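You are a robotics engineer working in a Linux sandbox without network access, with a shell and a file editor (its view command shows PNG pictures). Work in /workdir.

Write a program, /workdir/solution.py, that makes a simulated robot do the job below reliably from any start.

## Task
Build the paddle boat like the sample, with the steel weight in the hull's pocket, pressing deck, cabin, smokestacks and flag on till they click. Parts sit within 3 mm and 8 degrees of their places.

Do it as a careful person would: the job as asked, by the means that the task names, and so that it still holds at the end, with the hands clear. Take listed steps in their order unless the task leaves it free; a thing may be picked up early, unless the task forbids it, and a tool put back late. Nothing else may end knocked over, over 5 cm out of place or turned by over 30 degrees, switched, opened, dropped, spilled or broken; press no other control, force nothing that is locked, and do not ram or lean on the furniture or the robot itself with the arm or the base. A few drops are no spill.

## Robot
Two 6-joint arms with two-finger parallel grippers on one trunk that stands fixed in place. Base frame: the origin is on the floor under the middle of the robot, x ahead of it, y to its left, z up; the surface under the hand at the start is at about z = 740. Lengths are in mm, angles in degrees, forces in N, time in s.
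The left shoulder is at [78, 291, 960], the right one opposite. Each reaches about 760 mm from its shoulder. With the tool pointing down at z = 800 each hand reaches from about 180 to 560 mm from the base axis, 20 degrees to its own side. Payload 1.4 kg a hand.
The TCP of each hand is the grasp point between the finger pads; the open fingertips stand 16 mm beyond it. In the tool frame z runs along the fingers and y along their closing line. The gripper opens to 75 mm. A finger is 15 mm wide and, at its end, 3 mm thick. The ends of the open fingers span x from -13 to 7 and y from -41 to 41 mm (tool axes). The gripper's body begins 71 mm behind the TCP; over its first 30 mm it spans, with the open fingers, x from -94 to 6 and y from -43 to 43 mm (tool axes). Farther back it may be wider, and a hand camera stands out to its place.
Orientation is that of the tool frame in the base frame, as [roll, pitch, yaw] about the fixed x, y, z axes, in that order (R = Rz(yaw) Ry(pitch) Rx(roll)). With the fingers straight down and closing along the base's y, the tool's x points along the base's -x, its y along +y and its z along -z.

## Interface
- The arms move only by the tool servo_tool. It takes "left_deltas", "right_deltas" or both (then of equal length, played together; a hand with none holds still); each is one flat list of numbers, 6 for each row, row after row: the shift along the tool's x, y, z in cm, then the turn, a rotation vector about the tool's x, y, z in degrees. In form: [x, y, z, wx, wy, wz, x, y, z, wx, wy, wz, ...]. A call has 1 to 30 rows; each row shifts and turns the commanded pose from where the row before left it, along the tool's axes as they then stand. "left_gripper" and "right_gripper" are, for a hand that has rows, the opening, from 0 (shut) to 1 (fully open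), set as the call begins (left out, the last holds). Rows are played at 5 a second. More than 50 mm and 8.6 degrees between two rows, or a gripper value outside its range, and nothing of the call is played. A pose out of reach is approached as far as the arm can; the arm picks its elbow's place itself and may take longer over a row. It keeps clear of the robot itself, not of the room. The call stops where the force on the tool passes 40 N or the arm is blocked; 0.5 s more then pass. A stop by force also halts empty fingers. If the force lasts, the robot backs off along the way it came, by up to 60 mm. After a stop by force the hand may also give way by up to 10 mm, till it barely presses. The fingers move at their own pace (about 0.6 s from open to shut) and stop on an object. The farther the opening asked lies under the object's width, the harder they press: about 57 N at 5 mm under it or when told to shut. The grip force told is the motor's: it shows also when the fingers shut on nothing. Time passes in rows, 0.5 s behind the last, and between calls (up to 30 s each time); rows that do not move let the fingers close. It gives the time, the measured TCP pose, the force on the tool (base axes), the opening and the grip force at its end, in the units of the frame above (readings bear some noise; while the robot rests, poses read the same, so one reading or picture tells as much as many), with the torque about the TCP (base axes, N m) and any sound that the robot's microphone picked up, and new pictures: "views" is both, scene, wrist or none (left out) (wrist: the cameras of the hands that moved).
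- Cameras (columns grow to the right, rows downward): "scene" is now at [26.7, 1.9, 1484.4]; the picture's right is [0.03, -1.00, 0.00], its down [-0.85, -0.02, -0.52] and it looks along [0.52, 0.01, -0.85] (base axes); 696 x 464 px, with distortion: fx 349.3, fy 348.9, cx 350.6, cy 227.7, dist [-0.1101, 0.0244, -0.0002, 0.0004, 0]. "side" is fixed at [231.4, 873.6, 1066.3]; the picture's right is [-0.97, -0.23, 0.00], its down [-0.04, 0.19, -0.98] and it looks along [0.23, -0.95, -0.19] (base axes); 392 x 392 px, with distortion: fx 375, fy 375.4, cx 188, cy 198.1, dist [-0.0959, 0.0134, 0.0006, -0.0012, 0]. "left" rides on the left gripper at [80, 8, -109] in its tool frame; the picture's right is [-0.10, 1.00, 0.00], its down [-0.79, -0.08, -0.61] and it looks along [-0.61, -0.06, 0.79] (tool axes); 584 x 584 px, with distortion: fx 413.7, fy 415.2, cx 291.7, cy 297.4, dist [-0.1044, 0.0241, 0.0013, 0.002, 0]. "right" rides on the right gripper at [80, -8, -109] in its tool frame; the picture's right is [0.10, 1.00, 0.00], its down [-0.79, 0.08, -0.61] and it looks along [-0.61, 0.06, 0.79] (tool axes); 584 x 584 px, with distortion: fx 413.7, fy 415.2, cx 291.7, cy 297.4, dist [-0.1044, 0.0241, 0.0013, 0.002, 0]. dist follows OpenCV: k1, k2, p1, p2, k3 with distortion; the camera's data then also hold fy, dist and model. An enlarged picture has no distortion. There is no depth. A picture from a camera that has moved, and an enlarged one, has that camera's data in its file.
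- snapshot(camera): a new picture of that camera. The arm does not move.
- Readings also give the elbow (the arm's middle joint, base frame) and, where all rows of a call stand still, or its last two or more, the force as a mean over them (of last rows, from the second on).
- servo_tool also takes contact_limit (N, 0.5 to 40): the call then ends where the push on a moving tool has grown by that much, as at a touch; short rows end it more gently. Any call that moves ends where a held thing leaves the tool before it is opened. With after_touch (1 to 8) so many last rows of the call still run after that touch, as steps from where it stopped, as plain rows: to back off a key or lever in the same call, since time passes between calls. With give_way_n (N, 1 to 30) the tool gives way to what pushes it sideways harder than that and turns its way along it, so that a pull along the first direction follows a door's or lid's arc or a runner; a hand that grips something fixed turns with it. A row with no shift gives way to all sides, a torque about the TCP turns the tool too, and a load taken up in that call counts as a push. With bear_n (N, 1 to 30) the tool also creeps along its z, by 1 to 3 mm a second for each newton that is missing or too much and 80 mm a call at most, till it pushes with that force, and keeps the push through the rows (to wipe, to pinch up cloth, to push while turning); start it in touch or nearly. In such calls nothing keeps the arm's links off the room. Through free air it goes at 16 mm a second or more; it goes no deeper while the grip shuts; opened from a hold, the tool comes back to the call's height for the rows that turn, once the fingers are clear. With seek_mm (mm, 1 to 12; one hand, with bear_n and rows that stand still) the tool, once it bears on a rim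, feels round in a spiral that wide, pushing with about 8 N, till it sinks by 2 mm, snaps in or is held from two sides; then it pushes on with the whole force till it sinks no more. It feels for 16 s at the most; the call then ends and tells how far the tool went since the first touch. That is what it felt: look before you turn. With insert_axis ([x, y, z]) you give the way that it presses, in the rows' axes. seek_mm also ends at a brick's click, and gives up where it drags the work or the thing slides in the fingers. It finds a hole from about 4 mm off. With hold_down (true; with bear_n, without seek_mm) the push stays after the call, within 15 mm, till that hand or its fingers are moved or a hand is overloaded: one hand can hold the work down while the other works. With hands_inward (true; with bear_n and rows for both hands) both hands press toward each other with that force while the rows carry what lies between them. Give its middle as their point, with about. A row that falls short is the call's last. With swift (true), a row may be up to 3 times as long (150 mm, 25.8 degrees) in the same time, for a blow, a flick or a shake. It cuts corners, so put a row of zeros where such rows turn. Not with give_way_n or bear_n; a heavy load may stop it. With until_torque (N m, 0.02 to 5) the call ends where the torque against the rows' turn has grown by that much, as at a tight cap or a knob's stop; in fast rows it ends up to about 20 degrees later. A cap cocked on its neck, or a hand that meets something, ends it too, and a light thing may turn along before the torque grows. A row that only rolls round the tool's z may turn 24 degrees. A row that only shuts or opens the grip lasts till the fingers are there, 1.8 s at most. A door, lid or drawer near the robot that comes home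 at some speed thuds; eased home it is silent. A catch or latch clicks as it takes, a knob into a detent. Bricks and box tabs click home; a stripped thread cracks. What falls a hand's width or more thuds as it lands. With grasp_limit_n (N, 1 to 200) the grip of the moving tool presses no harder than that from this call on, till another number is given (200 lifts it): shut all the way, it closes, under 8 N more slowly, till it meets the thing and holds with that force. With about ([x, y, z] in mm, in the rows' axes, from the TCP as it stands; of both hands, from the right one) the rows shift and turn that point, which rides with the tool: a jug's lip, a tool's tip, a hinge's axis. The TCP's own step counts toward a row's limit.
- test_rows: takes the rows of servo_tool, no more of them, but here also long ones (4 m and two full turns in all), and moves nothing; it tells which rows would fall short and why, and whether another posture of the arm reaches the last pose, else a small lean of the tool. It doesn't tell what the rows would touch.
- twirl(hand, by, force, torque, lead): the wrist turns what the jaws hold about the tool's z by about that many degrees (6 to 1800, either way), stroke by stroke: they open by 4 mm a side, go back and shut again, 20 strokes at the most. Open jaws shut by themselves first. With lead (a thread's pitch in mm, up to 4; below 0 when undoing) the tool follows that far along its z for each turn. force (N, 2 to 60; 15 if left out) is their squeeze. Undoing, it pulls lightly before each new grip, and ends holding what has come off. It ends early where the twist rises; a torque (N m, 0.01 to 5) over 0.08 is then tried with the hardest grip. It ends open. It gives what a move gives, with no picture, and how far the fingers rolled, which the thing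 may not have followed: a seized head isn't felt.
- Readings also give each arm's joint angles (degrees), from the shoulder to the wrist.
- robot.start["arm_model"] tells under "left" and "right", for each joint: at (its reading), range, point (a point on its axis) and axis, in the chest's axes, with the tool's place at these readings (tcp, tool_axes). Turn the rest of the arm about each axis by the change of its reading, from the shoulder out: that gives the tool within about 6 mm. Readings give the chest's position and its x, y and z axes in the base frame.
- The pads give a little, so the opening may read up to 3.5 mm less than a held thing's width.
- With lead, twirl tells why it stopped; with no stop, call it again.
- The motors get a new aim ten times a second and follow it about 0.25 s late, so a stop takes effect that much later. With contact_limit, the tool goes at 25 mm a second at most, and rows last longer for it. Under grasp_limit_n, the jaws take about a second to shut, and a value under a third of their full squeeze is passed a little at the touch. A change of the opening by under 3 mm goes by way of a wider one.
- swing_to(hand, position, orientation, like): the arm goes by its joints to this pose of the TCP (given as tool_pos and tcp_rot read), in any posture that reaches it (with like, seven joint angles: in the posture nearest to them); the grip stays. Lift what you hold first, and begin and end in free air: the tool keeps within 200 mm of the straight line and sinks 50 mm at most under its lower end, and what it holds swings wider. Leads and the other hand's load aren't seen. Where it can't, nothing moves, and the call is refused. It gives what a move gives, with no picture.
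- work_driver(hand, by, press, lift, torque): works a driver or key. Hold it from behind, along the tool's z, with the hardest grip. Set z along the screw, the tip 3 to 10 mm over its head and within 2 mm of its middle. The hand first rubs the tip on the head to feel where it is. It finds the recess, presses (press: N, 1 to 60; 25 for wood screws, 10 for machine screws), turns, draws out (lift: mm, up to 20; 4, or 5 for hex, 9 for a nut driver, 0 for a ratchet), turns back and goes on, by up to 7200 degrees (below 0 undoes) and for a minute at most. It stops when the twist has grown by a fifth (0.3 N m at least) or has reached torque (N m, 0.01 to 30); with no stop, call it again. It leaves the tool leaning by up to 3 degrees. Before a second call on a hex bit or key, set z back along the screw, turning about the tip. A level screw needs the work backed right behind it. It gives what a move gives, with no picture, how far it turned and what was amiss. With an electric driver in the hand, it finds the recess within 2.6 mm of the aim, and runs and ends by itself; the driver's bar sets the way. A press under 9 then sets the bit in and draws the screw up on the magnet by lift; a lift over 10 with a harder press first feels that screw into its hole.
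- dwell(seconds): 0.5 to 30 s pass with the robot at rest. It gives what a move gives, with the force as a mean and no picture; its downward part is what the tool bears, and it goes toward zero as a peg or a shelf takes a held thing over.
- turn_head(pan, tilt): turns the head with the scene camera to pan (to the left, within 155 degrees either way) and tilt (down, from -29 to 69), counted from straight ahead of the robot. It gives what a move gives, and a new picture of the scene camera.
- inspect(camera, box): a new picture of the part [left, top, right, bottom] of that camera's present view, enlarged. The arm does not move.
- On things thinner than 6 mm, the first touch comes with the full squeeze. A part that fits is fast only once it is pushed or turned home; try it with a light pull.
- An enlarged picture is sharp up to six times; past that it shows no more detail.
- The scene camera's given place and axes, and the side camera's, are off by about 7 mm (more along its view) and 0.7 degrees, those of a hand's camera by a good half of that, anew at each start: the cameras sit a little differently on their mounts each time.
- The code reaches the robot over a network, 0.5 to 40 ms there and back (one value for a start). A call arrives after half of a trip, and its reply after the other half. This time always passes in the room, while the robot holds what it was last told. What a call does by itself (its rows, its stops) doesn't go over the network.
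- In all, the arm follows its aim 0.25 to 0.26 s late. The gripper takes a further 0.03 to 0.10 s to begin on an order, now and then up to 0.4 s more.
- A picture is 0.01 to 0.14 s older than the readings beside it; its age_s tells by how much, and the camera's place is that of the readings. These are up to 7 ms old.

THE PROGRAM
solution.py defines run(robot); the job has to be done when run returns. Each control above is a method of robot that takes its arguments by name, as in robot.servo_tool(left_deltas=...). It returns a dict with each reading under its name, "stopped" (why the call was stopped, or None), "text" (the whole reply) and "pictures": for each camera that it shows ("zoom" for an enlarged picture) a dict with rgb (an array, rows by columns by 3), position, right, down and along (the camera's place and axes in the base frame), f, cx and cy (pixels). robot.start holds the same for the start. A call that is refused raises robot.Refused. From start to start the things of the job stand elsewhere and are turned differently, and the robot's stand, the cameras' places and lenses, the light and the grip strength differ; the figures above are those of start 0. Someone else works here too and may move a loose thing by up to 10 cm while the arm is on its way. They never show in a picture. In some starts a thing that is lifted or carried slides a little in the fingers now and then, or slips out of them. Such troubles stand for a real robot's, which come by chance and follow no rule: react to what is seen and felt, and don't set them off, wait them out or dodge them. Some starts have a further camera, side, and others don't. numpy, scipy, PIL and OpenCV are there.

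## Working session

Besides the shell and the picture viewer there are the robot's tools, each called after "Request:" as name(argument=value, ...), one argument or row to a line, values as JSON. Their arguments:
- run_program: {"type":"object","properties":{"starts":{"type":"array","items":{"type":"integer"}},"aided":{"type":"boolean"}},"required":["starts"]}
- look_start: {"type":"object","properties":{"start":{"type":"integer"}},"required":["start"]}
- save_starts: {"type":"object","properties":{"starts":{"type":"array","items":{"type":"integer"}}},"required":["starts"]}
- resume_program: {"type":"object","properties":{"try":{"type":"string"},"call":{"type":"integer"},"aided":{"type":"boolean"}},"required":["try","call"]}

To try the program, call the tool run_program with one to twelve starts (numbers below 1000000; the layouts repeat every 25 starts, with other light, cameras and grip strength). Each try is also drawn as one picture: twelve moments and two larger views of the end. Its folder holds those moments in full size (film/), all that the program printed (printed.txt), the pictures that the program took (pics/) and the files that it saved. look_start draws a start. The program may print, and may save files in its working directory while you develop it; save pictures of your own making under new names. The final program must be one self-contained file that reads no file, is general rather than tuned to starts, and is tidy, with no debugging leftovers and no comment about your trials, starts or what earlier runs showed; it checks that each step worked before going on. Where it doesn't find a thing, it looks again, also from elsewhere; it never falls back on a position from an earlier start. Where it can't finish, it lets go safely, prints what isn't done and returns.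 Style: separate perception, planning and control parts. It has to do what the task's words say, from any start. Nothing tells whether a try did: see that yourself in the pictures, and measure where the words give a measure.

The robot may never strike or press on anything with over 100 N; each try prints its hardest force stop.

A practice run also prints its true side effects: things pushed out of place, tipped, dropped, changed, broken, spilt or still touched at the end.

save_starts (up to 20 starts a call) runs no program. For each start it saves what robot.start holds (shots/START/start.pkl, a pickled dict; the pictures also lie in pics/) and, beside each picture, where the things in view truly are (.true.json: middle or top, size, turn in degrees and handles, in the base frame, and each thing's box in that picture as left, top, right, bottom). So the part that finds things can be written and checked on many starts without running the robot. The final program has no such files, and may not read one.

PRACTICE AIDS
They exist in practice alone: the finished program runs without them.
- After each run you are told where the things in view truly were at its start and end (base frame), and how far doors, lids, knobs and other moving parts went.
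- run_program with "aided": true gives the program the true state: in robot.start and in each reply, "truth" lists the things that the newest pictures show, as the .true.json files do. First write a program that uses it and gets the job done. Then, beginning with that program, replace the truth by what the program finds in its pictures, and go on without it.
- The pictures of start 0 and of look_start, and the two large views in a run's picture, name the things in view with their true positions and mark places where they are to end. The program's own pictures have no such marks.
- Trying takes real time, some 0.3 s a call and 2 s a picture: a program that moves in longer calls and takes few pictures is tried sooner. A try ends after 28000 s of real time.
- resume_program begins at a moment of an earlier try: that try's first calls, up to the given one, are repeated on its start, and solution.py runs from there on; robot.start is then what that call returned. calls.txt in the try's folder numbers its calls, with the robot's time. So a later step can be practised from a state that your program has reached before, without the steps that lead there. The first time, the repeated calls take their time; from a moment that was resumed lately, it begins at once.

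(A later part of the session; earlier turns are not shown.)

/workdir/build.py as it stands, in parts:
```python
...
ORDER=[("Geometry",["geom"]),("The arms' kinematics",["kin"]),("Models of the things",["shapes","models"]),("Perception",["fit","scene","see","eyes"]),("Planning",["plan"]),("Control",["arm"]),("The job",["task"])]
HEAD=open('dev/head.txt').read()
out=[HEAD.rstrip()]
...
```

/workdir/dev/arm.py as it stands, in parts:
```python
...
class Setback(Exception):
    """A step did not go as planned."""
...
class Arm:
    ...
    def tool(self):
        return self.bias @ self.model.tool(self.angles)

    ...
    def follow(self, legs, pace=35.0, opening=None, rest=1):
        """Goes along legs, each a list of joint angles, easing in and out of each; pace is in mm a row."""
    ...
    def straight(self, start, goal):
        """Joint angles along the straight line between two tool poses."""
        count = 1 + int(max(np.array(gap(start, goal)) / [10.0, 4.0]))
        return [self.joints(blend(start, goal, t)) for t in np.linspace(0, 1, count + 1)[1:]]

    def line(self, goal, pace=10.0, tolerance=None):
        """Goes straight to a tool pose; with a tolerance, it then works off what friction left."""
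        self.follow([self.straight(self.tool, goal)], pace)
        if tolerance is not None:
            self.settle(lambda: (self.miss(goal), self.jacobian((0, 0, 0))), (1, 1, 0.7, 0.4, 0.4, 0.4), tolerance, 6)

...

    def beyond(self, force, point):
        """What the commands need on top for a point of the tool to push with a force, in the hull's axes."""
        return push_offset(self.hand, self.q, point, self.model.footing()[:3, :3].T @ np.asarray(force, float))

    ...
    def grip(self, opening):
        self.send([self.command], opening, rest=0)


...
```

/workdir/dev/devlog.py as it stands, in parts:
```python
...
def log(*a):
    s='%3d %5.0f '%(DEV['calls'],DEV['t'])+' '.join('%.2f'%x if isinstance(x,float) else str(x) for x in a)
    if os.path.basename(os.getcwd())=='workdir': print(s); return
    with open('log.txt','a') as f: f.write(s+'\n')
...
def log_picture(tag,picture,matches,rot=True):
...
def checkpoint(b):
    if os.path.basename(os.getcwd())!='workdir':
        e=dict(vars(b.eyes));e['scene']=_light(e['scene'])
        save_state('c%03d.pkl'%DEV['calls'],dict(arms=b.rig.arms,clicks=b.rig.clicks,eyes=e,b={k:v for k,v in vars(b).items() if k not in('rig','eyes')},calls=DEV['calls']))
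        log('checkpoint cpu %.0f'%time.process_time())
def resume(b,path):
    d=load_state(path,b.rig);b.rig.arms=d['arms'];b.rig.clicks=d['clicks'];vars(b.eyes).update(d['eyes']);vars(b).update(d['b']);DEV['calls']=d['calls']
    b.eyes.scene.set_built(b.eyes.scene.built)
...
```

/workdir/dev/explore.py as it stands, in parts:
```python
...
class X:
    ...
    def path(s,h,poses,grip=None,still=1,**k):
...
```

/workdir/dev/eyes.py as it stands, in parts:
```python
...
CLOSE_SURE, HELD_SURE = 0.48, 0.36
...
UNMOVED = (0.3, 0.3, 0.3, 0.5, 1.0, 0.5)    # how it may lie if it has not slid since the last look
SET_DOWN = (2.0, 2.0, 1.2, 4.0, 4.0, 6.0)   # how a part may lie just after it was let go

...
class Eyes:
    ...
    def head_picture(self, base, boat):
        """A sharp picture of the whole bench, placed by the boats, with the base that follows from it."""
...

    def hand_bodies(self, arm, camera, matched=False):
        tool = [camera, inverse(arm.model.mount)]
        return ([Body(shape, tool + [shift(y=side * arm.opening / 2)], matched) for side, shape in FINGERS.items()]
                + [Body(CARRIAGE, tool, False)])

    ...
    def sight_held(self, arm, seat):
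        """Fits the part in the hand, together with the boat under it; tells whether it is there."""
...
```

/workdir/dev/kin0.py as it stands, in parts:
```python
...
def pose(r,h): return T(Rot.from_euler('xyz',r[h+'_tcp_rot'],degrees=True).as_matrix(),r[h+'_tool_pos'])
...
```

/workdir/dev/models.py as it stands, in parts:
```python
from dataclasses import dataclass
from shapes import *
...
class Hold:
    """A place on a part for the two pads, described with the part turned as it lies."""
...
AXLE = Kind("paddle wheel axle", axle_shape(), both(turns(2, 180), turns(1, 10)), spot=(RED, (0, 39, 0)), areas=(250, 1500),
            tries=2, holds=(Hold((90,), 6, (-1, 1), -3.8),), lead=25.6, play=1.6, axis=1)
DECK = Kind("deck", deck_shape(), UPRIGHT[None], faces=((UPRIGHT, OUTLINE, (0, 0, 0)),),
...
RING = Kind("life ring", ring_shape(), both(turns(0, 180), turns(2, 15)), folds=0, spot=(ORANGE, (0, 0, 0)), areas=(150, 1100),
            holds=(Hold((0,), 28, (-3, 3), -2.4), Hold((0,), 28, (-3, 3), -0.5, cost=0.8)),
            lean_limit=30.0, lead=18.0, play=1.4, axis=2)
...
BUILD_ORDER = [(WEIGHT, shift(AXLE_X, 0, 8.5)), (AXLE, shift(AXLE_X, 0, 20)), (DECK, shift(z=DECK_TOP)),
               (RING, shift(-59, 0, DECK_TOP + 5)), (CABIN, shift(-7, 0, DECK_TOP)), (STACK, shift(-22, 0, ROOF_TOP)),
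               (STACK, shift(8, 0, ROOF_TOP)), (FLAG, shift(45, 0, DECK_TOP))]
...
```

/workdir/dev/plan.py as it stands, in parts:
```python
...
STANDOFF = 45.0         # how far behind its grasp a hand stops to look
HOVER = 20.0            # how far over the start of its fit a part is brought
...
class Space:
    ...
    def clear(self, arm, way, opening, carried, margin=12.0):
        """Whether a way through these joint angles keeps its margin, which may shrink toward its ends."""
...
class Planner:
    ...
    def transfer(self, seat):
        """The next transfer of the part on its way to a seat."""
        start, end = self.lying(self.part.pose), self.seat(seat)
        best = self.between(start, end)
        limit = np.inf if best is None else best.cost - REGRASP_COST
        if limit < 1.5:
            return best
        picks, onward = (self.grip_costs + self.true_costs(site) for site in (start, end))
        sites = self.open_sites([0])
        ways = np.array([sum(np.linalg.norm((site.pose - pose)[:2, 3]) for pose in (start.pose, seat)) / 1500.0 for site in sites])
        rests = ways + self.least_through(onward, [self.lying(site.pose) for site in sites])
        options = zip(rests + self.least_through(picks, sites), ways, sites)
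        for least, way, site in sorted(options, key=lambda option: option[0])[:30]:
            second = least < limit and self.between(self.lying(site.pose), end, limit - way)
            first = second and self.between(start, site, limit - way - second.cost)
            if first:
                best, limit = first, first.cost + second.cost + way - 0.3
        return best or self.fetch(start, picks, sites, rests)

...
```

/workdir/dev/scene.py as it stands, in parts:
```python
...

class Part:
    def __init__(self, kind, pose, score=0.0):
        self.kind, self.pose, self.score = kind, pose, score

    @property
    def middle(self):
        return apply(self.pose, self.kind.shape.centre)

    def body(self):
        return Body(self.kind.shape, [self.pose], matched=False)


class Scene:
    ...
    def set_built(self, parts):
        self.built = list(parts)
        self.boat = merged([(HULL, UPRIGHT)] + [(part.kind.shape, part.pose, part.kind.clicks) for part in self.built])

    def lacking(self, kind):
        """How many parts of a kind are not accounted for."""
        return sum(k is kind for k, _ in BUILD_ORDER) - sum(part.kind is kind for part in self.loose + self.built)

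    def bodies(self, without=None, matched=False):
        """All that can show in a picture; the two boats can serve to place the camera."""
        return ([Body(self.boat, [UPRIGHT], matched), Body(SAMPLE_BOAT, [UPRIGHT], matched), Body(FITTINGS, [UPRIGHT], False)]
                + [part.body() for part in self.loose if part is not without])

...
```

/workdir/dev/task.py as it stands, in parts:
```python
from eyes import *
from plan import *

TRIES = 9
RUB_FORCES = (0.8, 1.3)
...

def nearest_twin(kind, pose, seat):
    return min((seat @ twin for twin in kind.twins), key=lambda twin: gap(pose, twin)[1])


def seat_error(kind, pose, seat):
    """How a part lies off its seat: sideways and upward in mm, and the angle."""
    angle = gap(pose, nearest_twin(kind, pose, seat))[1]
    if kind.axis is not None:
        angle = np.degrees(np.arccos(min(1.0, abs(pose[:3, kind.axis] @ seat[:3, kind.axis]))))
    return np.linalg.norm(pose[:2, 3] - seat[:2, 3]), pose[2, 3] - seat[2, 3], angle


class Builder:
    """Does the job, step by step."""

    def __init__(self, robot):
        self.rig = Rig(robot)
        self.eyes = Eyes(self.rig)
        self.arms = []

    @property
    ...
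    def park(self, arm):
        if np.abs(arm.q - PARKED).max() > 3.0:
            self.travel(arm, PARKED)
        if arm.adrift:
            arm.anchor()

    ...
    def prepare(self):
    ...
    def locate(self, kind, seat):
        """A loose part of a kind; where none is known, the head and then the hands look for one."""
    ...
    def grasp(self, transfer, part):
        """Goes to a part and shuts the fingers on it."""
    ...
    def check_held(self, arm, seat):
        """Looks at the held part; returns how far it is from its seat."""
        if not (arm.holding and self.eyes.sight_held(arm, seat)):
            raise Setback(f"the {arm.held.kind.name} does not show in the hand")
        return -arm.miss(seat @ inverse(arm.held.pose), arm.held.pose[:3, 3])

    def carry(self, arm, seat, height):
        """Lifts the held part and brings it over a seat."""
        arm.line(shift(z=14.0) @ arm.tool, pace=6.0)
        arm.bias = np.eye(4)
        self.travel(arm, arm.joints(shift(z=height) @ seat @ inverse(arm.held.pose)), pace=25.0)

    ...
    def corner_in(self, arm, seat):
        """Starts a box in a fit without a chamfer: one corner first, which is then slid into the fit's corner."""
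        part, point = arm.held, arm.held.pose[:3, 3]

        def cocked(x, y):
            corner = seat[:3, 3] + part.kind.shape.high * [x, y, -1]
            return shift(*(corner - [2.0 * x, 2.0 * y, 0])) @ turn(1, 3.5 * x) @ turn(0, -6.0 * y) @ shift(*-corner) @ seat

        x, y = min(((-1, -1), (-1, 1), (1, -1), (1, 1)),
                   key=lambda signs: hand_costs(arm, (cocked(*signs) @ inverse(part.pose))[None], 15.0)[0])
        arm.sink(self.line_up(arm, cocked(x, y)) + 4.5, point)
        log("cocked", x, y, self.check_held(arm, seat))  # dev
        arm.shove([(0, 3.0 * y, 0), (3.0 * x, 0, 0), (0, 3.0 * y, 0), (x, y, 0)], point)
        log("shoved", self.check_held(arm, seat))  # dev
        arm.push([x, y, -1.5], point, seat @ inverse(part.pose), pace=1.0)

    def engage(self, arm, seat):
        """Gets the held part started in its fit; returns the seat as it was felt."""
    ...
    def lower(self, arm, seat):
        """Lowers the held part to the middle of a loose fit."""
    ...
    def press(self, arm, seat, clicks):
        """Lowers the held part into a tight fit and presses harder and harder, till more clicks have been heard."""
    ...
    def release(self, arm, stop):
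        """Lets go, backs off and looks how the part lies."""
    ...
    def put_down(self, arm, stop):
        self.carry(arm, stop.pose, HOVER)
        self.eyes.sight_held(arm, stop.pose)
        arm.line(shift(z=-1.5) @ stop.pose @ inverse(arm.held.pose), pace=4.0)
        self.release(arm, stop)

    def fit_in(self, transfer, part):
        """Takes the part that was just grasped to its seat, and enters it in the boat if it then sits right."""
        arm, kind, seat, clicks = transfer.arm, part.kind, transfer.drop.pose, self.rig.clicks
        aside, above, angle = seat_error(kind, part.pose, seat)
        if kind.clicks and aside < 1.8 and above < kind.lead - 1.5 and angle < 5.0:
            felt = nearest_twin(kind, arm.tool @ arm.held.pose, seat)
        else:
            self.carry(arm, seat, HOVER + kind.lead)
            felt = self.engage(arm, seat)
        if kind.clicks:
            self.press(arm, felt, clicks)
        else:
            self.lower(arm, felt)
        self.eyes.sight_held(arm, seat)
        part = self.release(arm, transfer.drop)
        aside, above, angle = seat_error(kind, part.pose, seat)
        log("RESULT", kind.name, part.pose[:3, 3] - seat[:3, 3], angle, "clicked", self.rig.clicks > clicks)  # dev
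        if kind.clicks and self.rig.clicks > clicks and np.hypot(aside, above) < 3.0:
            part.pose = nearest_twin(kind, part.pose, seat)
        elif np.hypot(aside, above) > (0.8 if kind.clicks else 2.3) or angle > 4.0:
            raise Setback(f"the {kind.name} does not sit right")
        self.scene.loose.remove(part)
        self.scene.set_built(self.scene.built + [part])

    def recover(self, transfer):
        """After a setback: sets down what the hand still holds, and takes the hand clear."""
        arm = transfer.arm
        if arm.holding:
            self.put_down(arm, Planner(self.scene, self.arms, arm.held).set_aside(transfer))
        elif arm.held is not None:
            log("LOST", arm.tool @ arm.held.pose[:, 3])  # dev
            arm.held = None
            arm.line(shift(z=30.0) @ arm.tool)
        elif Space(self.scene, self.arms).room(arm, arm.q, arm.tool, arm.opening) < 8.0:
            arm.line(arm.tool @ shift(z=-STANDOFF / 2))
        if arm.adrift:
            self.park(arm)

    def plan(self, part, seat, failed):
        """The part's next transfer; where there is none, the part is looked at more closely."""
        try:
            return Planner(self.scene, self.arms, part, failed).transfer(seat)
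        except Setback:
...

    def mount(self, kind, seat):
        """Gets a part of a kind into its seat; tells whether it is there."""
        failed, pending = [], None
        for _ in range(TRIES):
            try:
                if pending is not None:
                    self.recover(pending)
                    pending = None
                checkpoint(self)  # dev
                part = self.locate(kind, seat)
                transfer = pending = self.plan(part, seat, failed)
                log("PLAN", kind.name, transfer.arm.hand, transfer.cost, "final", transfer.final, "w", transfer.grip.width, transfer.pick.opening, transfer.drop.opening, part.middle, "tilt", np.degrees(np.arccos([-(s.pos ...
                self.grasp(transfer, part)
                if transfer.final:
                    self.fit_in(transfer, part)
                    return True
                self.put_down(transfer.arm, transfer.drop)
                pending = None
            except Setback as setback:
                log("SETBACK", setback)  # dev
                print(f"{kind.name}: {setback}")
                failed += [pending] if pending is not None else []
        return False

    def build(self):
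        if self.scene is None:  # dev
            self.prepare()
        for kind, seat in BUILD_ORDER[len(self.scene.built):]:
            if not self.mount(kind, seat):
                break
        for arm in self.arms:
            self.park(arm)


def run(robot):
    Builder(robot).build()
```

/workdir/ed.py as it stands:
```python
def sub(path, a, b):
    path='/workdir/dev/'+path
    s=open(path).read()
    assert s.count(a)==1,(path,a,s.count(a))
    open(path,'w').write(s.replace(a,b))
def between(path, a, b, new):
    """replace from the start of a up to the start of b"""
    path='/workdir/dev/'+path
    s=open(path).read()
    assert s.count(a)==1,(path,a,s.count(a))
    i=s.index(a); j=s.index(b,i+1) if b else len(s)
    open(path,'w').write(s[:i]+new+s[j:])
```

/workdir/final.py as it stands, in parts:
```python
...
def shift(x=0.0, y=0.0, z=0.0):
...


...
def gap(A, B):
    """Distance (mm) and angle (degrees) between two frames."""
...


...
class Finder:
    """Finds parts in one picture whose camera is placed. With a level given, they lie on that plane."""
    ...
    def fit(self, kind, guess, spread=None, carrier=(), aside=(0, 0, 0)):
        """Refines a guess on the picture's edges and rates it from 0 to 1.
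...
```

View /workdir/v/a.png

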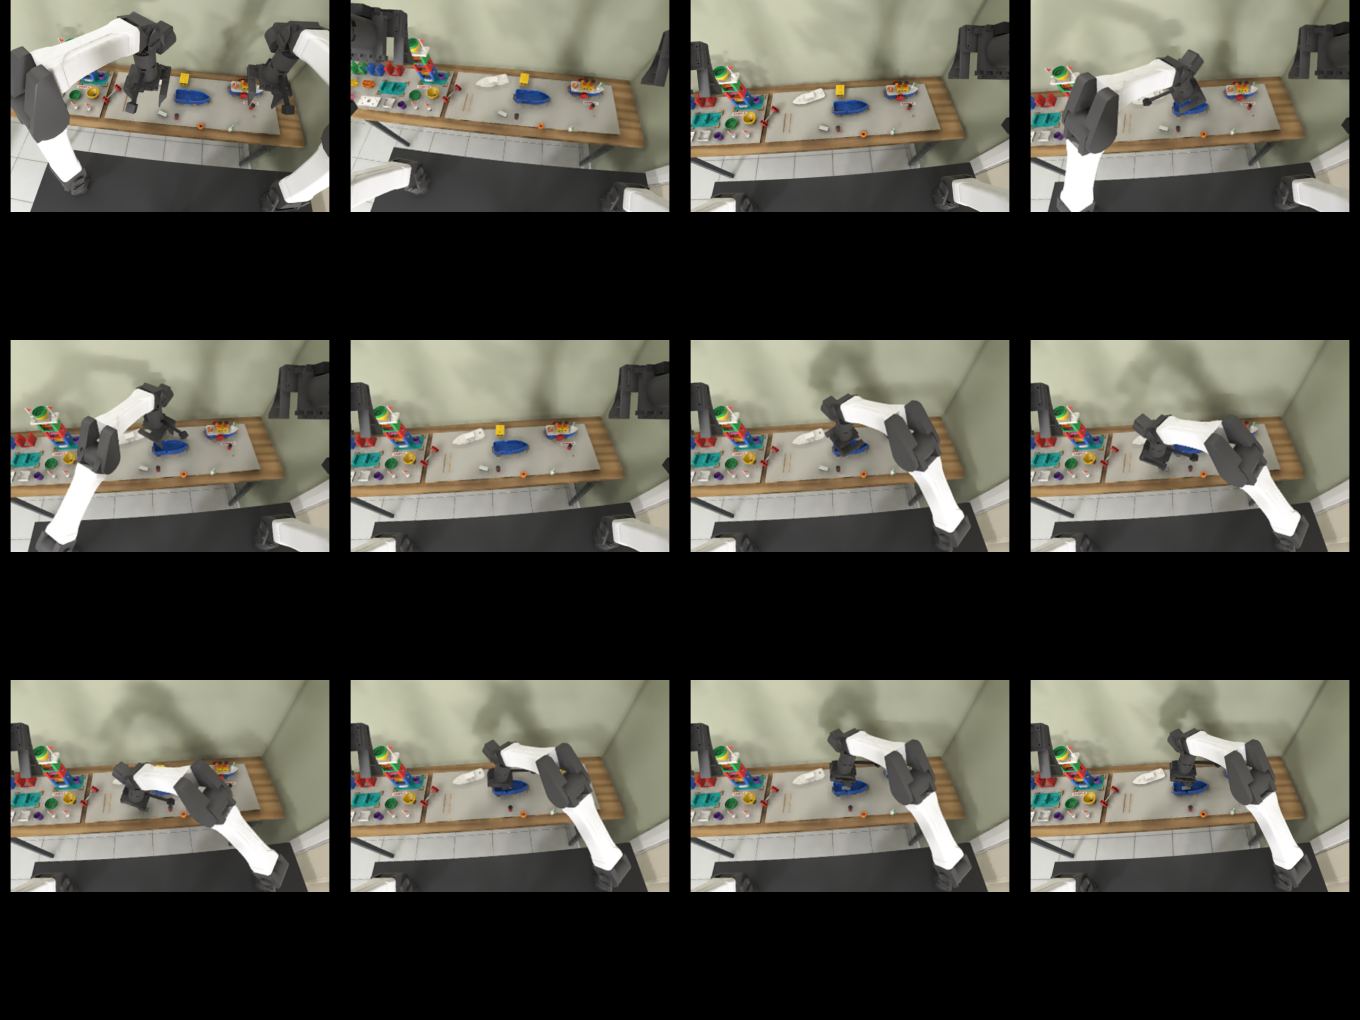

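```bash
cd /workdir && python - <<'EOF'
from ed import *
T='task.py'
sub(T,'''        log("cocked", x, y, self.check_held(arm, seat))  # dev
''','')
sub(T,'''        log("shoved", self.check_held(arm, seat))  # dev
''','')
between(T,'def nearest_twin','class Builder','')
sub('scene.py','''class Part:''','''def nearest_twin(kind, pose, seat):
    return min((seat @ twin for twin in kind.twins), key=lambda twin: gap(pose, twin)[1])


def seat_error(kind, pose, seat):
    """How a part lies off its seat: sideways and upward in mm, and the angle."""
    angle = gap(pose, nearest_twin(kind, pose, seat))[1]
    if kind.axis is not None:
        angle = np.degrees(np.arccos(min(1.0, abs(pose[:3, kind.axis] @ seat[:3, kind.axis]))))
    return np.linalg.norm(pose[:2, 3] - seat[:2, 3]), pose[2, 3] - seat[2, 3], angle


class Part:''')
sub('scene.py','''    def lacking(self, kind):''','''    def open_steps(self):
        return [(kind, seat) for kind, seat in BUILD_ORDER
                if not any(part.kind is kind and gap(part.pose, seat)[0] < 8.0 for part in self.built)]

    def lacking(self, kind):''')
sub('eyes.py','''    def hand_bodies(self''','''    def review(self):
        """Looks at the boat with the head. A part that a later step has shifted in its loose fit counts as loose again."""
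        scene = self.scene
        picture, _ = self.head_picture(scene.base, scene.boat)
        for kind, seat in BUILD_ORDER:
            if kind in (AXLE, RING):
                part = next(part for part in scene.built if part.kind is kind)
                scene.set_built(other for other in scene.built if other is not part)
                finder = Finder(picture, scene.bodies())
                seen = finder.fit(kind, part.pose, SEATED)
                log("REVIEW", kind.name, seen.score, seen.pose[:3, 3] - seat[:3, 3])  # dev
                log_picture("review", picture, finder.matches, False)  # dev
                if seen.score > HELD_SURE and np.hypot(*seat_error(kind, seen.pose, seat)[:2]) < 2.2:
                    scene.set_built(scene.built + [seen])
                else:
                    scene.loose.append(seen)

    def hand_bodies(self''')
sub('eyes.py','''SET_DOWN =''','''SEATED = (1.0, 2.0, 0.4, 1.0, 2.0, 1.5)     # how it may lie in a loose fit
SET_DOWN =''')
sub('models.py',"tries=2, holds=(Hold((90,), 6, (-1, 1), -3.8),), lead","tries=2, holds=(Hold((90,), 6, (-1, 1), -3.8), Hold((90,), 36, (-2, 2), -6.0, (0, 39), 4.0)), lead")
between(T,'    def fit_in(','    def recover(','''    def fit_in(self, transfer, part):
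        """Takes the part that was just grasped to its seat, and enters it in the boat if it then sits right."""
        arm, kind, seat, clicks = transfer.arm, part.kind, transfer.drop.pose, self.rig.clicks
        if started(part, seat):
            felt = nearest_twin(kind, arm.tool @ arm.held.pose, seat)
        else:
            self.carry(arm, seat, HOVER + kind.lead)
            felt = self.engage(arm, seat)
        if kind.clicks:
            self.press(arm, felt, clicks)
        else:
            self.lower(arm, felt)
        self.eyes.sight_held(arm, seat)
        part = self.release(arm, transfer.drop)
        aside, above, angle = seat_error(kind, part.pose, seat)
        log("RESULT", kind.name, part.pose[:3, 3] - seat[:3, 3], angle, "clicked", self.rig.clicks > clicks)  # dev
        if kind.clicks and self.rig.clicks > clicks and np.hypot(aside, above) < 3.5:
            part.pose = nearest_twin(kind, part.pose, seat)
        elif np.hypot(aside, above) > (0.8 if kind.clicks else 2.3) or angle > 4.0:
            raise Setback(f"the {kind.name} does not sit right")
        self.scene.loose.remove(part)
        self.scene.set_built(self.scene.built + [part])

''')
sub('scene.py','''class Part:''','''def started(part, seat):
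    """Whether a part lies in the fit of a seat, so that it need not be lifted."""
    aside, above, angle = seat_error(part.kind, part.pose, seat)
    return aside < (4.5 if part.kind is AXLE else 2.2) and above < min(part.kind.lead - 1.5, 10.0 if part.kind.clicks else 3.0) and angle < 5.0


class Part:''')
sub('plan.py',"        if limit < 1.5:\n","        if limit < 1.5 or best is not None and started(self.part, seat):\n")
between(T,'    def mount(','def run','''    def mount(self, kind, seat):
        """Gets a part of a kind into its seat."""
        failed, pending = [], None
        for _ in range(TRIES):
            try:
                if pending is not None:
                    self.recover(pending)
                    pending = None
                checkpoint(self)  # dev
                part = self.locate(kind, seat)
                transfer = pending = self.plan(part, seat, failed)
                log("PLAN", kind.name, transfer.arm.hand, transfer.cost, "final", transfer.final, "w", transfer.grip.width, transfer.pick.opening, transfer.drop.opening, part.middle, "tilt", np.degrees(np.arccos([-(s.pose @ transfer.grip.pose)[2, 2] for s in (transfer.pick, transfer.drop)])))  # dev
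                self.grasp(transfer, part)
                if transfer.final:
                    return self.fit_in(transfer, part)
                self.put_down(transfer.arm, transfer.drop)
                pending = None
            except Setback as setback:
                log("SETBACK", setback)  # dev
                print(f"Setback: {setback}.")
                failed += [pending] if pending is not None else []
        if pending is not None:
            self.recover(pending)
        raise Setback(f"the {kind.name} could not be fitted")

    def build(self):
        if self.scene is None:  # dev
            self.prepare()
        for _ in range(3):
            for kind, seat in self.scene.open_steps():
                self.mount(kind, seat)
            for arm in self.arms:
                self.park(arm)
            self.eyes.review()
            if not self.scene.open_steps():
                return

    def withdraw(self):
        """Lets go of what a hand still holds, as low as it can, and takes the hands clear."""
        for arm in self.arms:
            with suppress(Setback):
                if arm.holding:
                    arm.feel_down()
                    arm.grip(arm.width + 12.0)
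                    arm.line(arm.tool @ shift(z=-STANDOFF), pace=8.0)
                arm.held = None
                self.park(arm)


''')
between(T,'def run',None,'''def run(robot):
    builder = Builder(robot)
    try:
        builder.build()
    except Setback as setback:
        print(f"Stopped: {setback}.")
        builder.withdraw()
    steps = BUILD_ORDER if builder.scene is None else builder.scene.open_steps()
    print("Not done: " + ", ".join(kind.name for kind, _ in steps) + "." if steps else "The boat is built.")
''')
sub(T,"from plan import *\n","from plan import *\nfrom contextlib import suppress\n")
sub('head.txt',"from dataclasses","from contextlib import suppress\nfrom dataclasses")
sub('arm.py','''    def beyond(self''','''    def feel_down(self):
        """Lowers the tool till something stops it."""
        for _ in range(25):
            height = self.tool[2, 3]
            self.follow([self.straight(self.tool, shift(z=-8.0) @ self.tool)], 4.0)
            if self.tool[2, 3] > height - 4.0:
                return

    def beyond(self''')
EOF
cat > dev_solution.py <<'EOF'
import sys;sys.path.insert(0,'/workdir/dev')
import task
from task import *
RESUME=None
if RESUME:
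    init=Builder.__init__
    def resumed(b,robot):
        init(b,robot);resume(b,'/workdir/runs/'+RESUME)
    Builder.__init__=resumed
EOF
cp dev_solution.py solution.py; python -c "import solution; print(solution.run)"; python build.py; python -c "import final"; cat t11.py | head -30
```

```text
<function run at 0x7fbc8c998d60>
import sys;sys.path.insert(0,'/workdir/dev')
from plan import *
import truth,time,re
exec(open('t8.py').read().split('import truth,glob,time,re')[1].split('import os')[0])
class A: pass
def scene_of(L):
    T=truth.hull(L);sc=Scene(inverse(T));arms=[]
    for h in HANDS:
        a=A();a.hand=h;a.model=ArmModel(h,sc.base,np.eye(4));a.model.errors[:]=0;arms.append(a)
    for name,c,yaw,tilt in TR[L]:
        for kind in (WEIGHT,AXLE,DECK,RING,CABIN,STACK,FLAG):
            if name.endswith(kind.name):
                rest=kind.rests[1] if 80<tilt<100 and kind is not AXLE else UPRIGHT
                M=inverse(T)@shift(*c)@turn(2,yaw)@rest@shift(*-kind.shape.centre)
                ps=resting(kind.shape,M);want=0 if kind is AXLE or tilt>80 else tilt
                P=min(ps,key=lambda P:abs(apply(P,kind.shape.centre)[2]-(c[2]-752))+.3*abs(kind.lean(P)-want)*(kind is not AXLE))
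                sc.loose.append(Part(kind,P))
    return sc,arms
if __name__=='__main__':
  for L in map(int,sys.argv[1:]):
    sc,arms=scene_of(L);out=[];t0=time.time()
    for kind,seat in BUILD_ORDER:
        ps=[p for p in sc.loose if p.kind is kind]
        if not ps: out.append(kind.name[-4:]+' none');sc.set_built(sc.built+[Part(kind,seat)]);continue
        part=ps[0];s=kind.name[-4:]
        for i in range(4):
            try: t=Planner(sc,arms,part).transfer(seat)
            except Setback: s+=' FAIL';break
            s+=' %s%.1f(%.0f>%.0f w%.0f)'%(t.arm.hand[0].upper(),t.cost,tilt_of(t.pick.pose@t.grip.pose),tilt_of(t.drop.pose@t.grip.pose),t.grip.width);part.pose=t.drop.rest
            if t.final:break
```

Request:
run_program(
  starts=[101,102,103,111,112,113,116,117,118,119,123,124],
)

```text
start 101: the program ran to its end; ended at 327 s after 240 calls; force stops 0; side effects: none; picture: runs/024_start101/film.png
truly, at the start (base frame, mm): steel weight middle [377.0, 96.0, 753.0], turned 144.0 degrees; paddle wheel axle middle [674.0, -35.0, 758.0], turned -7.0 degrees; orange life ring middle [459.0, -395.0, 757.0], turned 172.0 degrees; white deck middle [595.0, 136.0, 764.0], turned -93.0 degrees; yellow cabin middle [669.0, 171.0, 756.0], turned -80.0 degrees; red smokestack middle [419.0, -117.0, 765.0], turned 36.0 degrees; red smokestack middle [422.0, -294.0, 765.0], turned -95.0 degrees; green flag middle [365.0, -217.0, 763.0], turned -41.0 degrees; blue hull middle [525.0, -94.0, 766.0], turned -90.0 degrees; boat work board middle [518.0, -100.0, 750.0], turned -90.0 degrees; red pennant middle [420.0, 345.0, 782.0], turned -90.0 degrees; sample boat middle [595.0, -343.0, 793.0], turned -90.0 degrees; yellow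 hopper middle [490.0, 348.0, 773.0], turned -90.0 degrees; red pennant middle [420.0, 408.0, 782.0], turned -90.0 degrees
truly, at the end (base frame, mm): steel weight middle [524.0, -74.0, 761.0], turned 90.0 degrees; paddle wheel axle middle [526.0, -74.0, 772.0], turned -90.0 degrees; orange life ring middle [524.0, -34.0, 788.0], turned -112.0 degrees; white deck middle [525.0, -93.0, 788.0], turned -90.0 degrees; yellow cabin middle [525.0, -86.0, 799.0], turned -90.0 degrees; red smokestack middle [525.0, -71.0, 821.0], turned 33.0 degrees; red smokestack middle [525.0, -101.0, 821.0], turned -46.0 degrees; green flag middle [525.0, -145.0, 807.0], turned -89.0 degrees; red pennant middle [420.0, 345.0, 782.0], turned -90.0 degrees; red pennant middle [420.0, 408.0, 782.0], turned -90.0 degrees; yellow hopper middle [490.0, 348.0, 773.0], turned -90.0 degrees; sample mill middle [593.0, 389.0, 878.0], turned -90.0 degrees
The boat is built.

start 102: the program ran to its end; ended at 465 s after 374 calls; force stops 0; side effects: none; picture: runs/024_start102/film.png
truly, at the start (base frame, mm): steel weight middle [600.0, -260.0, 753.0], turned 109.0 degrees; paddle wheel axle middle [568.0, 59.0, 765.0], turned -157.0 degrees; orange life ring middle [282.0, -250.0, 757.0], turned 170.0 degrees; white deck middle [599.0, -168.0, 764.0], turned -41.0 degrees; yellow cabin middle [475.0, -351.0, 768.0], turned 30.0 degrees; red smokestack middle [353.0, -228.0, 765.0], turned 155.0 degrees; red smokestack middle [181.0, -471.0, 765.0], turned 65.0 degrees; green flag middle [409.0, -367.0, 775.0], turned 149.0 degrees; sample boat middle [284.0, -487.0, 793.0], turned -135.0 degrees; blue hull middle [411.0, -260.0, 766.0], turned -135.0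 degrees; boat work board middle [401.0, -260.0, 750.0], turned -135.0 degrees
truly, at the end (base frame, mm): steel weight middle [425.0, -247.0, 761.0], turned -135.0 degrees; paddle wheel axle middle [424.0, -247.0, 772.0], turned -135.0 degrees; orange life ring middle [454.0, -218.0, 788.0], turned 169.0 degrees; white deck middle [411.0, -260.0, 788.0], turned -135.0 degrees; yellow cabin middle [416.0, -255.0, 799.0], turned 45.0 degrees; red smokestack middle [427.0, -244.0, 821.0], turned 118.0 degrees; red smokestack middle [406.0, -265.0, 821.0], turned 128.0 degrees; green flag middle [375.0, -297.0, 807.0], turned -135.0 degrees; sample boat middle [284.0, -486.0, 793.0], turned -135.0 degrees; blue hull middle [411.0, -260.0, 766.0], turned -135.0 degrees
Setback: the steel weight does not sit right.
Setback: the steel weight does not sit right.
Setback: the steel weight does not sit right.
The boat is built.

start 103: the program ran to its end; ended at 316 s after 240 calls; force stops 0; side effects: none; picture: runs/024_start103/film.png
truly, at the start (base frame, mm): steel weight middle [354.0, -148.0, 757.0], turned 38.0 degrees; paddle wheel axle middle [449.0, 219.0, 770.0], turned 89.0 degrees; orange life ring middle [321.0, -305.0, 745.0], turned -32.0 degrees; white deck middle [603.0, 6.0, 762.0], turned 77.0 degrees; yellow cabin middle [349.0, 226.0, 768.0], turned 169.0 degrees; red smokestack middle [473.0, 27.0, 765.0], turned 60.0 degrees; red smokestack middle [422.0, -450.0, 765.0], turned -42.0 degrees; green flag middle [389.0, -238.0, 775.0], turned -7.0 degrees; sample boat middle [545.0, -343.0, 793.0], turned -90.0 degrees; blue hull middle [475.0, -94.0, 766.0], turned -90.0 degrees; boat work board middle [467.0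, -100.0, 750.0], turned -90.0 degrees; red pennant middle [370.0, 345.0, 782.0], turned -90.0 degrees; yellow hopper middle [440.0, 348.0, 773.0], turned -90.0 degrees; red pennant middle [370.0, 408.0, 782.0], turned -90.0 degrees
truly, at the end (base frame, mm): steel weight middle [474.0, -74.0, 761.0], turned 89.0 degrees; paddle wheel axle middle [474.0, -74.0, 772.0], turned 90.0 degrees; orange life ring middle [475.0, -33.0, 788.0], turned -100.0 degrees; white deck middle [474.0, -93.0, 788.0], turned -90.0 degrees; yellow cabin middle [474.0, -86.0, 799.0], turned 90.0 degrees; red smokestack middle [474.0, -71.0, 821.0], turned 41.0 degrees; red smokestack middle [474.0, -101.0, 821.0], turned 32.0 degrees; green flag middle [474.0, -145.0, 807.0], turned -89.0 degrees; red pennant middle [370.0, 345.0, 782.0], turned -90.0 degrees; sample mill middle [543.0, 389.0, 878.0], turned -90.0 degrees; red pennant middle [370.0, 408.0, 782.0], turned -90.0 degrees; yellow hopper middle [440.0, 348.0, 773.0], turned -90.0 degrees; purple pail middle [372.0, 482.0, 766.0], turned -90.0 degrees
The boat is built.

start 111: the program ran to its end; ended at 445 s after 324 calls; force stops 0; side effects: none; picture: runs/024_start111/film.png
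truly, at the start (base frame, mm): steel weight middle [371.0, 95.0, 752.0], turned 46.0 degrees; paddle wheel axle middle [623.0, 25.0, 765.0], turned -103.0 degrees; orange life ring middle [463.0, -109.0, 757.0], turned -9.0 degrees; white deck middle [595.0, 149.0, 764.0], turned 78.0 degrees; yellow cabin middle [457.0, 166.0, 768.0], turned -130.0 degrees; red smokestack middle [422.0, 0.0, 765.0], turned 53.0 degrees; red smokestack middle [507.0, -302.0, 765.0], turned -121.0 degrees; green flag middle [514.0, -387.0, 775.0], turned -17.0 degrees; boat work board middle [518.0, -50.0, 750.0], turned -90.0 degrees; blue hull middle [525.0, -44.0, 766.0], turned -90.0 degrees; sample boat middle [595.0, -293.0, 793.0], turned -90.0 degrees; red pennant middle [420.0, 395.0, 782.0], turned -90.0 degrees; yellow hopper middle [490.0, 398.0, 773.0], turned -90.0 degrees; red pennant middle [420.0, 458.0, 782.0], turned -90.0 degrees; sample mill middle [593.0, 439.0, 878.0], turned -90.0 degrees; green sieve middle [482.0, 493.0, 760.0], turned -90.0 degrees
truly, at the end (base frame, mm): steel weight middle [524.0, -26.0, 761.0], turned 90.0 degrees; paddle wheel axle middle [525.0, -25.0, 772.0], turned -90.0 degrees; orange life ring middle [525.0, 15.0, 788.0], turned -1.0 degrees; white deck middle [524.0, -44.0, 788.0], turned -90.0 degrees; yellow cabin middle [524.0, -37.0, 799.0], turned -90.0 degrees; red smokestack middle [524.0, -22.0, 821.0], turned 40.0 degrees; red smokestack middle [524.0, -52.0, 821.0], turned -62.0 degrees; green flag middle [524.0, -96.0, 807.0], turned -89.0 degrees; red pennant middle [420.0, 395.0, 782.0], turned -90.0 degrees
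Setback: the steel weight does not sit right.
The boat is built.

start 112: the program ran to its end; ended at 110 s after 64 calls; force stops 0; side effects: none; picture: runs/024_start112/film.png
truly, at the start (base frame, mm): steel weight middle [424.0, 325.0, 752.0], turned -166.0 degrees; paddle wheel axle middle [595.0, 370.0, 770.0], turned -118.0 degrees; orange life ring middle [426.0, -24.0, 751.0], turned 138.0 degrees; white deck middle [702.0, 294.0, 762.0], turned -85.0 degrees; yellow cabin middle [459.0, 60.0, 768.0], turned 102.0 degrees; red smokestack middle [516.0, 106.0, 765.0], turned 71.0 degrees; red smokestack middle [513.0, -300.0, 765.0], turned -16.0 degrees; green flag middle [558.0, -283.0, 775.0], turned 174.0 degrees; red pennant middle [470.0, 495.0, 782.0], turned -90.0 degrees; red pennant middle [470.0, 558.0, 782.0], turned -90.0 degrees; purple pail middle [472.0, 632.0, 766.0], turned -90.0 degrees; yellow hopper middle [540.0, 498.0, 773.0], turned -90.0 degrees; boat work board middle [568.0, 50.0, 750.0], turned -90.0 degrees; blue hull middle [575.0, 56.0, 766.0], turned -90.0 degrees; sample boat middle [645.0, -193.0, 793.0], turned -90.0 degrees; green sieve middle [532.0, 593.0, 760.0], turned -90.0 degrees
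truly, at the end (base frame, mm): steel weight middle [578.0, 76.0, 764.0], turned -90.0 degrees; paddle wheel axle middle [594.0, 367.0, 770.0], turned -118.0 degrees; orange life ring middle [426.0, -24.0, 751.0], turned 138.0 degrees; white deck middle [703.0, 294.0, 762.0], turned -85.0 degrees; yellow cabin middle [459.0, 60.0, 768.0], turned 102.0 degrees; red smokestack middle [501.0, 158.0, 765.0], turned 71.0 degrees; red smokestack middle [513.0, -300.0, 765.0], turned -16.0 degrees; green flag middle [558.0, -283.0, 775.0], turned 174.0 degrees
Setback: a pose is out of reach.
Setback: a pose is out of reach.
Setback: a pose is out of reach.
Setback: a pose is out of reach.
Setback: a pose is out of reach.
Setback: a pose is out of reach.
Setback: a pose is out of reach.
Setback: a pose is out of reach.
Setback: a pose is out of reach.
Stopped: a pose is out of reach.
Not done: steel weight, paddle wheel axle, deck, life ring, cabin, smokestack, smokestack, flag.

start 113: the program ran to its end; ended at 116 s after 70 calls; force stops 0; side effects: none; picture: runs/024_start113/film.png
truly, at the start (base frame, mm): steel weight middle [515.0, -70.0, 745.0], turned 43.0 degrees; paddle wheel axle middle [699.0, -81.0, 770.0], turned 31.0 degrees; orange life ring middle [190.0, -546.0, 757.0], turned 0.0 degrees; white deck middle [669.0, -303.0, 764.0], turned 19.0 degrees; yellow cabin middle [446.0, -196.0, 768.0], turned -3.0 degrees; red smokestack middle [176.0, -460.0, 765.0], turned -74.0 degrees; red smokestack middle [361.0, -303.0, 765.0], turned -111.0 degrees; green flag middle [241.0, -388.0, 775.0], turned 89.0 degrees; blue hull middle [482.0, -331.0, 766.0], turned -135.0 degrees; boat work board middle [472.0, -330.0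, 750.0], turned -135.0 degrees; sample boat middle [355.0, -557.0, 793.0], turned -135.0 degrees
truly, at the end (base frame, mm): steel weight middle [496.0, -316.0, 761.0], turned 46.0 degrees; paddle wheel axle middle [702.0, -80.0, 770.0], turned 31.0 degrees; orange life ring middle [190.0, -546.0, 757.0], turned 0.0 degrees; white deck middle [669.0, -303.0, 764.0], turned 19.0 degrees; yellow cabin middle [446.0, -196.0, 768.0], turned -3.0 degrees; red smokestack middle [176.0, -460.0, 765.0], turned -74.0 degrees; red smokestack middle [361.0, -303.0, 765.0], turned -111.0 degrees; green flag middle [241.0, -388.0, 775.0], turned 89.0 degrees
Setback: no grip reaches the paddle wheel axle.
Setback: no grip reaches the paddle wheel axle.
Setback: no grip reaches the paddle wheel axle.
Setback: no grip reaches the paddle wheel axle.
Setback: no grip reaches the paddle wheel axle.
Setback: no grip reaches the paddle wheel axle.
Setback: no grip reaches the paddle wheel axle.
Setback: no grip reaches the paddle wheel axle.
Setback: no grip reaches the paddle wheel axle.
Stopped: the paddle wheel axle could not be fitted.
Not done: paddle wheel axle, deck, life ring, cabin, smokestack, smokestack, flag.

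start 116: the program ran to its end; ended at 332 s after 241 calls; force stops 0; side effects: none; picture: runs/024_start116/film.png
truly, at the start (base frame, mm): steel weight middle [421.0, 13.0, 749.0], turned -105.0 degrees; paddle wheel axle middle [478.0, 60.0, 770.0], turned 179.0 degrees; orange life ring middle [504.0, -60.0, 757.0], turned 13.0 degrees; white deck middle [659.0, 97.0, 764.0], turned -83.0 degrees; yellow cabin middle [472.0, 309.0, 768.0], turned 173.0 degrees; red smokestack middle [462.0, -337.0, 765.0], turned 108.0 degrees; red smokestack middle [464.0, -250.0, 765.0], turned 77.0 degrees; green flag middle [540.0, -205.0, 775.0], turned -164.0 degrees; boat work board middle [568.0, -50.0, 750.0], turned -90.0 degrees; blue hull middle [575.0, -44.0, 766.0], turned -90.0 degrees; red pennant middle [470.0, 395.0, 782.0], turned -90.0 degrees; yellow hopper middle [540.0, 398.0, 773.0], turned -90.0 degrees; sample boat middle [645.0, -293.0, 793.0], turned -90.0 degrees; red pennant middle [470.0, 458.0, 782.0], turned -90.0 degrees
truly, at the end (base frame, mm): steel weight middle [574.0, -25.0, 761.0], turned -90.0 degrees; paddle wheel axle middle [574.0, -24.0, 772.0], turned 90.0 degrees; orange life ring middle [574.0, 16.0, 788.0], turned -28.0 degrees; white deck middle [574.0, -44.0, 788.0], turned -90.0 degrees; yellow cabin middle [574.0, -37.0, 799.0], turned 90.0 degrees; red smokestack middle [574.0, -52.0, 821.0], turned -179.0 degrees; red smokestack middle [574.0, -22.0, 821.0], turned 96.0 degrees; green flag middle [575.0, -96.0, 807.0], turned -89.0 degrees
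Setback: the paddle wheel axle is not where it was.
The boat is built.

start 117: the program ran to its end; ended at 578 s after 456 calls; force stops 0; side effects: none; picture: runs/024_start117/film.png
truly, at the start (base frame, mm): steel weight middle [497.0, 50.0, 757.0], turned 36.0 degrees; paddle wheel axle middle [552.0, 264.0, 770.0], turned 65.0 degrees; orange life ring middle [541.0, -199.0, 757.0], turned 75.0 degrees; white deck middle [695.0, 236.0, 764.0], turned -93.0 degrees; yellow cabin middle [478.0, 163.0, 765.0], turned 64.0 degrees; red smokestack middle [526.0, -317.0, 765.0], turned 63.0 degrees; red smokestack middle [617.0, -120.0, 765.0], turned -125.0 degrees; green flag middle [587.0, -312.0, 775.0], turned 30.0 degrees; red pennant middle [520.0, 445.0, 782.0], turned -90.0 degrees; red pennant middle [520.0, 508.0, 782.0], turned -90.0 degrees; purple pail middle [522.0, 582.0, 766.0], turned -90.0 degrees; yellow hopper middle [590.0, 448.0, 773.0], turned -90.0 degrees; green sieve middle [582.0, 543.0, 760.0], turned -90.0 degrees; white catch pan middle [530.0, 655.0, 760.0], turned -2.0 degrees; sample boat middle [695.0, -243.0, 793.0], turned -90.0 degrees; boat work board middle [618.0, 0.0, 750.0], turned -90.0 degrees
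truly, at the end (base frame, mm): steel weight middle [626.0, 26.0, 761.0], turned 90.0 degrees; paddle wheel axle middle [553.0, 266.0, 770.0], turned 65.0 degrees; orange life ring middle [541.0, -199.0, 757.0], turned 75.0 degrees; white deck middle [695.0, 236.0, 764.0], turned -93.0 degrees; yellow cabin middle [477.0, 163.0, 764.0], turned 65.0 degrees; red smokestack middle [526.0, -317.0, 765.0], turned 63.0 degrees; red smokestack middle [617.0, -120.0, 765.0], turned -125.0 degrees; green flag middle [587.0, -312.0, 775.0], turned 30.0 degrees
Setback: the steel weight does not show in the hand.
Setback: the steel weight is not where it was.
Setback: a pose is out of reach.
Setback: a pose is out of reach.
Setback: a pose is out of reach.
Setback: the steel weight does not show in the hand.
Setback: the steel weight does not show in the hand.
Setback: the steel weight does not show in the hand.
Setback: a pose is out of reach.
Stopped: a pose is out of reach.
Not done: steel weight, paddle wheel axle, deck, life ring, cabin, smokestack, smokestack, flag.

start 118: the program ran to its end; ended at 175 s after 99 calls; force stops 0; side effects: none; picture: runs/024_start118/film.png
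truly, at the start (base frame, mm): steel weight middle [319.0, 66.0, 749.0], turned 78.0 degrees; paddle wheel axle middle [351.0, 341.0, 765.0], turned -90.0 degrees; orange life ring middle [540.0, -4.0, 757.0], turned 158.0 degrees; white deck middle [610.0, 152.0, 760.0], turned -91.0 degrees; yellow cabin middle [552.0, 327.0, 768.0], turned 168.0 degrees; red smokestack middle [380.0, -17.0, 765.0], turned 50.0 degrees; red smokestack middle [414.0, -331.0, 765.0], turned -73.0 degrees; green flag middle [332.0, -300.0, 763.0], turned 35.0 degrees; boat work board middle [468.0, 0.0, 750.0], turned -90.0 degrees; blue hull middle [475.0, 6.0, 766.0], turned -90.0 degrees; sample boat middle [545.0, -243.0, 793.0], turned -90.0 degrees; red pennant middle [370.0, 445.0, 782.0], turned -90.0 degrees; yellow hopper middle [440.0, 448.0, 773.0], turned -90.0 degrees
truly, at the end (base frame, mm): steel weight middle [474.0, 27.0, 761.0], turned 90.0 degrees; paddle wheel axle middle [351.0, 338.0, 765.0], turned -89.0 degrees; orange life ring middle [540.0, -4.0, 757.0], turned 158.0 degrees; white deck middle [610.0, 152.0, 760.0], turned -91.0 degrees; yellow cabin middle [552.0, 327.0, 768.0], turned 168.0 degrees; red smokestack middle [380.0, -17.0, 765.0], turned 50.0 degrees; red smokestack middle [414.0, -331.0, 765.0], turned -73.0 degrees; green flag middle [332.0, -300.0, 763.0], turned 35.0 degrees; red pennant middle [370.0, 445.0, 782.0], turned -90.0 degrees; yellow hopper middle [440.0, 448.0, 773.0], turned -90.0 degrees
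Setback: no grip reaches the paddle wheel axle.
Setback: no grip reaches the paddle wheel axle.
Setback: no grip reaches the paddle wheel axle.
Setback: no grip reaches the paddle wheel axle.
Setback: no grip reaches the paddle wheel axle.
Setback: no grip reaches the paddle wheel axle.
Setback: no grip reaches the paddle wheel axle.
Setback: no grip reaches the paddle wheel axle.
Setback: no grip reaches the paddle wheel axle.
Stopped: the paddle wheel axle could not be fitted.
Not done: paddle wheel axle, deck, life ring, cabin, smokestack, smokestack, flag.

start 119: the program ran to its end; ended at 181 s after 110 calls; force stops 0; side effects: none; picture: runs/024_start119/film.png
truly, at the start (base frame, mm): steel weight middle [448.0, -39.0, 757.0], turned -125.0 degrees; paddle wheel axle middle [473.0, 351.0, 770.0], turned -19.0 degrees; orange life ring middle [540.0, -305.0, 757.0], turned -99.0 degrees; white deck middle [617.0, 341.0, 764.0], turned 123.0 degrees; yellow cabin middle [469.0, 122.0, 768.0], turned 175.0 degrees; red smokestack middle [689.0, 146.0, 765.0], turned 142.0 degrees; red smokestack middle [426.0, -202.0, 749.0], turned -92.0 degrees; green flag middle [666.0, -74.0, 775.0], turned -153.0 degrees; red pennant middle [470.0, 495.0, 782.0], turned -90.0 degrees; red pennant middle [470.0, 558.0, 782.0], turned -90.0 degrees; yellow hopper middle [540.0, 498.0, 773.0], turned -90.0 degrees; purple pail middle [472.0, 632.0, 766.0], turned -90.0 degrees; green sieve middle [532.0, 593.0, 760.0], turned -90.0 degrees; sample boat middle [645.0, -193.0, 793.0], turned -90.0 degrees; white catch pan middle [480.0, 705.0, 760.0], turned -2.0 degrees; sample mill middle [643.0, 539.0, 878.0], turned -90.0 degrees
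truly, at the end (base frame, mm): steel weight middle [694.0, 69.0, 764.0], turned -177.0 degrees; paddle wheel axle middle [476.0, 350.0, 770.0], turned -19.0 degrees; orange life ring middle [540.0, -305.0, 757.0], turned -99.0 degrees; white deck middle [617.0, 341.0, 764.0], turned 123.0 degrees; yellow cabin middle [469.0, 122.0, 768.0], turned 175.0 degrees; red smokestack middle [729.0, 142.0, 749.0], turned -83.0 degrees; red smokestack middle [426.0, -202.0, 749.0], turned -92.0 degrees; green flag middle [666.0, -74.0, 775.0], turned -153.0 degrees
Setback: the steel weight did not stay where it was put.
Setback: no grip reaches the steel weight.
Setback: the grip on the steel weight failed.
Setback: no grip reaches the steel weight.
Setback: no grip reaches the steel weight.
Setback: no grip reaches the steel weight.
Setback: no grip reaches the steel weight.
Setback: no grip reaches the steel weight.
Setback: no grip reaches the steel weight.
Stopped: the steel weight could not be fitted.
Not done: steel weight, paddle wheel axle, deck, life ring, cabin, smokestack, smokestack, flag.

start 123: the program ran to its end; ended at 372 s after 281 calls; force stops 0; side effects: none; picture: runs/024_start123/film.png
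truly, at the start (base frame, mm): steel weight middle [433.0, 204.0, 757.0], turned -135.0 degrees; paddle wheel axle middle [535.0, 376.0, 770.0], turned -10.0 degrees; orange life ring middle [392.0, 25.0, 757.0], turned 98.0 degrees; white deck middle [603.0, 67.0, 762.0], turned 57.0 degrees; yellow cabin middle [609.0, 311.0, 764.0], turned 159.0 degrees; red smokestack middle [358.0, 128.0, 765.0], turned -35.0 degrees; red smokestack middle [397.0, -84.0, 765.0], turned 110.0 degrees; green flag middle [324.0, -187.0, 763.0], turned 141.0 degrees; blue hull middle [475.0, 56.0, 766.0], turned -90.0 degrees; boat work board middle [467.0, 50.0, 750.0], turned -90.0 degrees; red pennant middle [370.0, 495.0, 782.0], turned -90.0 degrees; yellow hopper middle [440.0, 498.0, 773.0], turned -90.0 degrees; sample boat middle [545.0, -193.0, 793.0], turned -90.0 degrees; red pennant middle [370.0, 558.0, 782.0], turned -90.0 degrees; sample mill middle [543.0, 539.0, 878.0], turned -90.0 degrees; green sieve middle [432.0, 593.0, 760.0], turned -90.0 degrees
truly, at the end (base frame, mm): steel weight middle [475.0, 76.0, 761.0], turned 90.0 degrees; paddle wheel axle middle [474.0, 76.0, 772.0], turned -90.0 degrees; orange life ring middle [475.0, 115.0, 788.0], turned 70.0 degrees; white deck middle [474.0, 56.0, 788.0], turned -90.0 degrees; yellow cabin middle [474.0, 63.0, 799.0], turned 90.0 degrees; red smokestack middle [474.0, 78.0, 821.0], turned -35.0 degrees; red smokestack middle [474.0, 48.0, 821.0], turned 101.0 degrees; green flag middle [474.0, 4.0, 807.0], turned -89.0 degrees
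The boat is built.

start 124: the program ran to its end; ended at 338 s after 251 calls; force stops 0; side effects: none; picture: runs/024_start124/film.png
truly, at the start (base frame, mm): steel weight middle [626.0, 250.0, 757.0], turned 160.0 degrees; paddle wheel axle middle [484.0, 268.0, 770.0], turned -98.0 degrees; orange life ring middle [382.0, -166.0, 752.0], turned -154.0 degrees; white deck middle [642.0, 132.0, 764.0], turned 109.0 degrees; yellow cabin middle [615.0, 332.0, 768.0], turned 57.0 degrees; red smokestack middle [455.0, 116.0, 765.0], turned -4.0 degrees; red smokestack middle [406.0, -227.0, 765.0], turned -37.0 degrees; green flag middle [437.0, -134.0, 775.0], turned -67.0 degrees; blue hull middle [525.0, 56.0, 766.0], turned -90.0 degrees; boat work board middle [518.0, 50.0, 750.0], turned -90.0 degrees; sample boat middle [595.0, -193.0, 793.0], turned -90.0 degrees
truly, at the end (base frame, mm): steel weight middle [525.0, 75.0, 761.0], turned 90.0 degrees; paddle wheel axle middle [524.0, 75.0, 772.0], turned -90.0 degrees; orange life ring middle [525.0, 115.0, 788.0], turned -41.0 degrees; white deck middle [525.0, 56.0, 788.0], turned -90.0 degrees; yellow cabin middle [525.0, 63.0, 799.0], turned 90.0 degrees; red smokestack middle [525.0, 78.0, 821.0], turned -68.0 degrees; red smokestack middle [525.0, 48.0, 821.0], turned 12.0 degrees; green flag middle [525.0, 4.0, 807.0], turned -89.0 degrees
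Setback: the smokestack lies otherwise than planned.
Setback: the smokestack lies otherwise than planned.
The boat is built.
```

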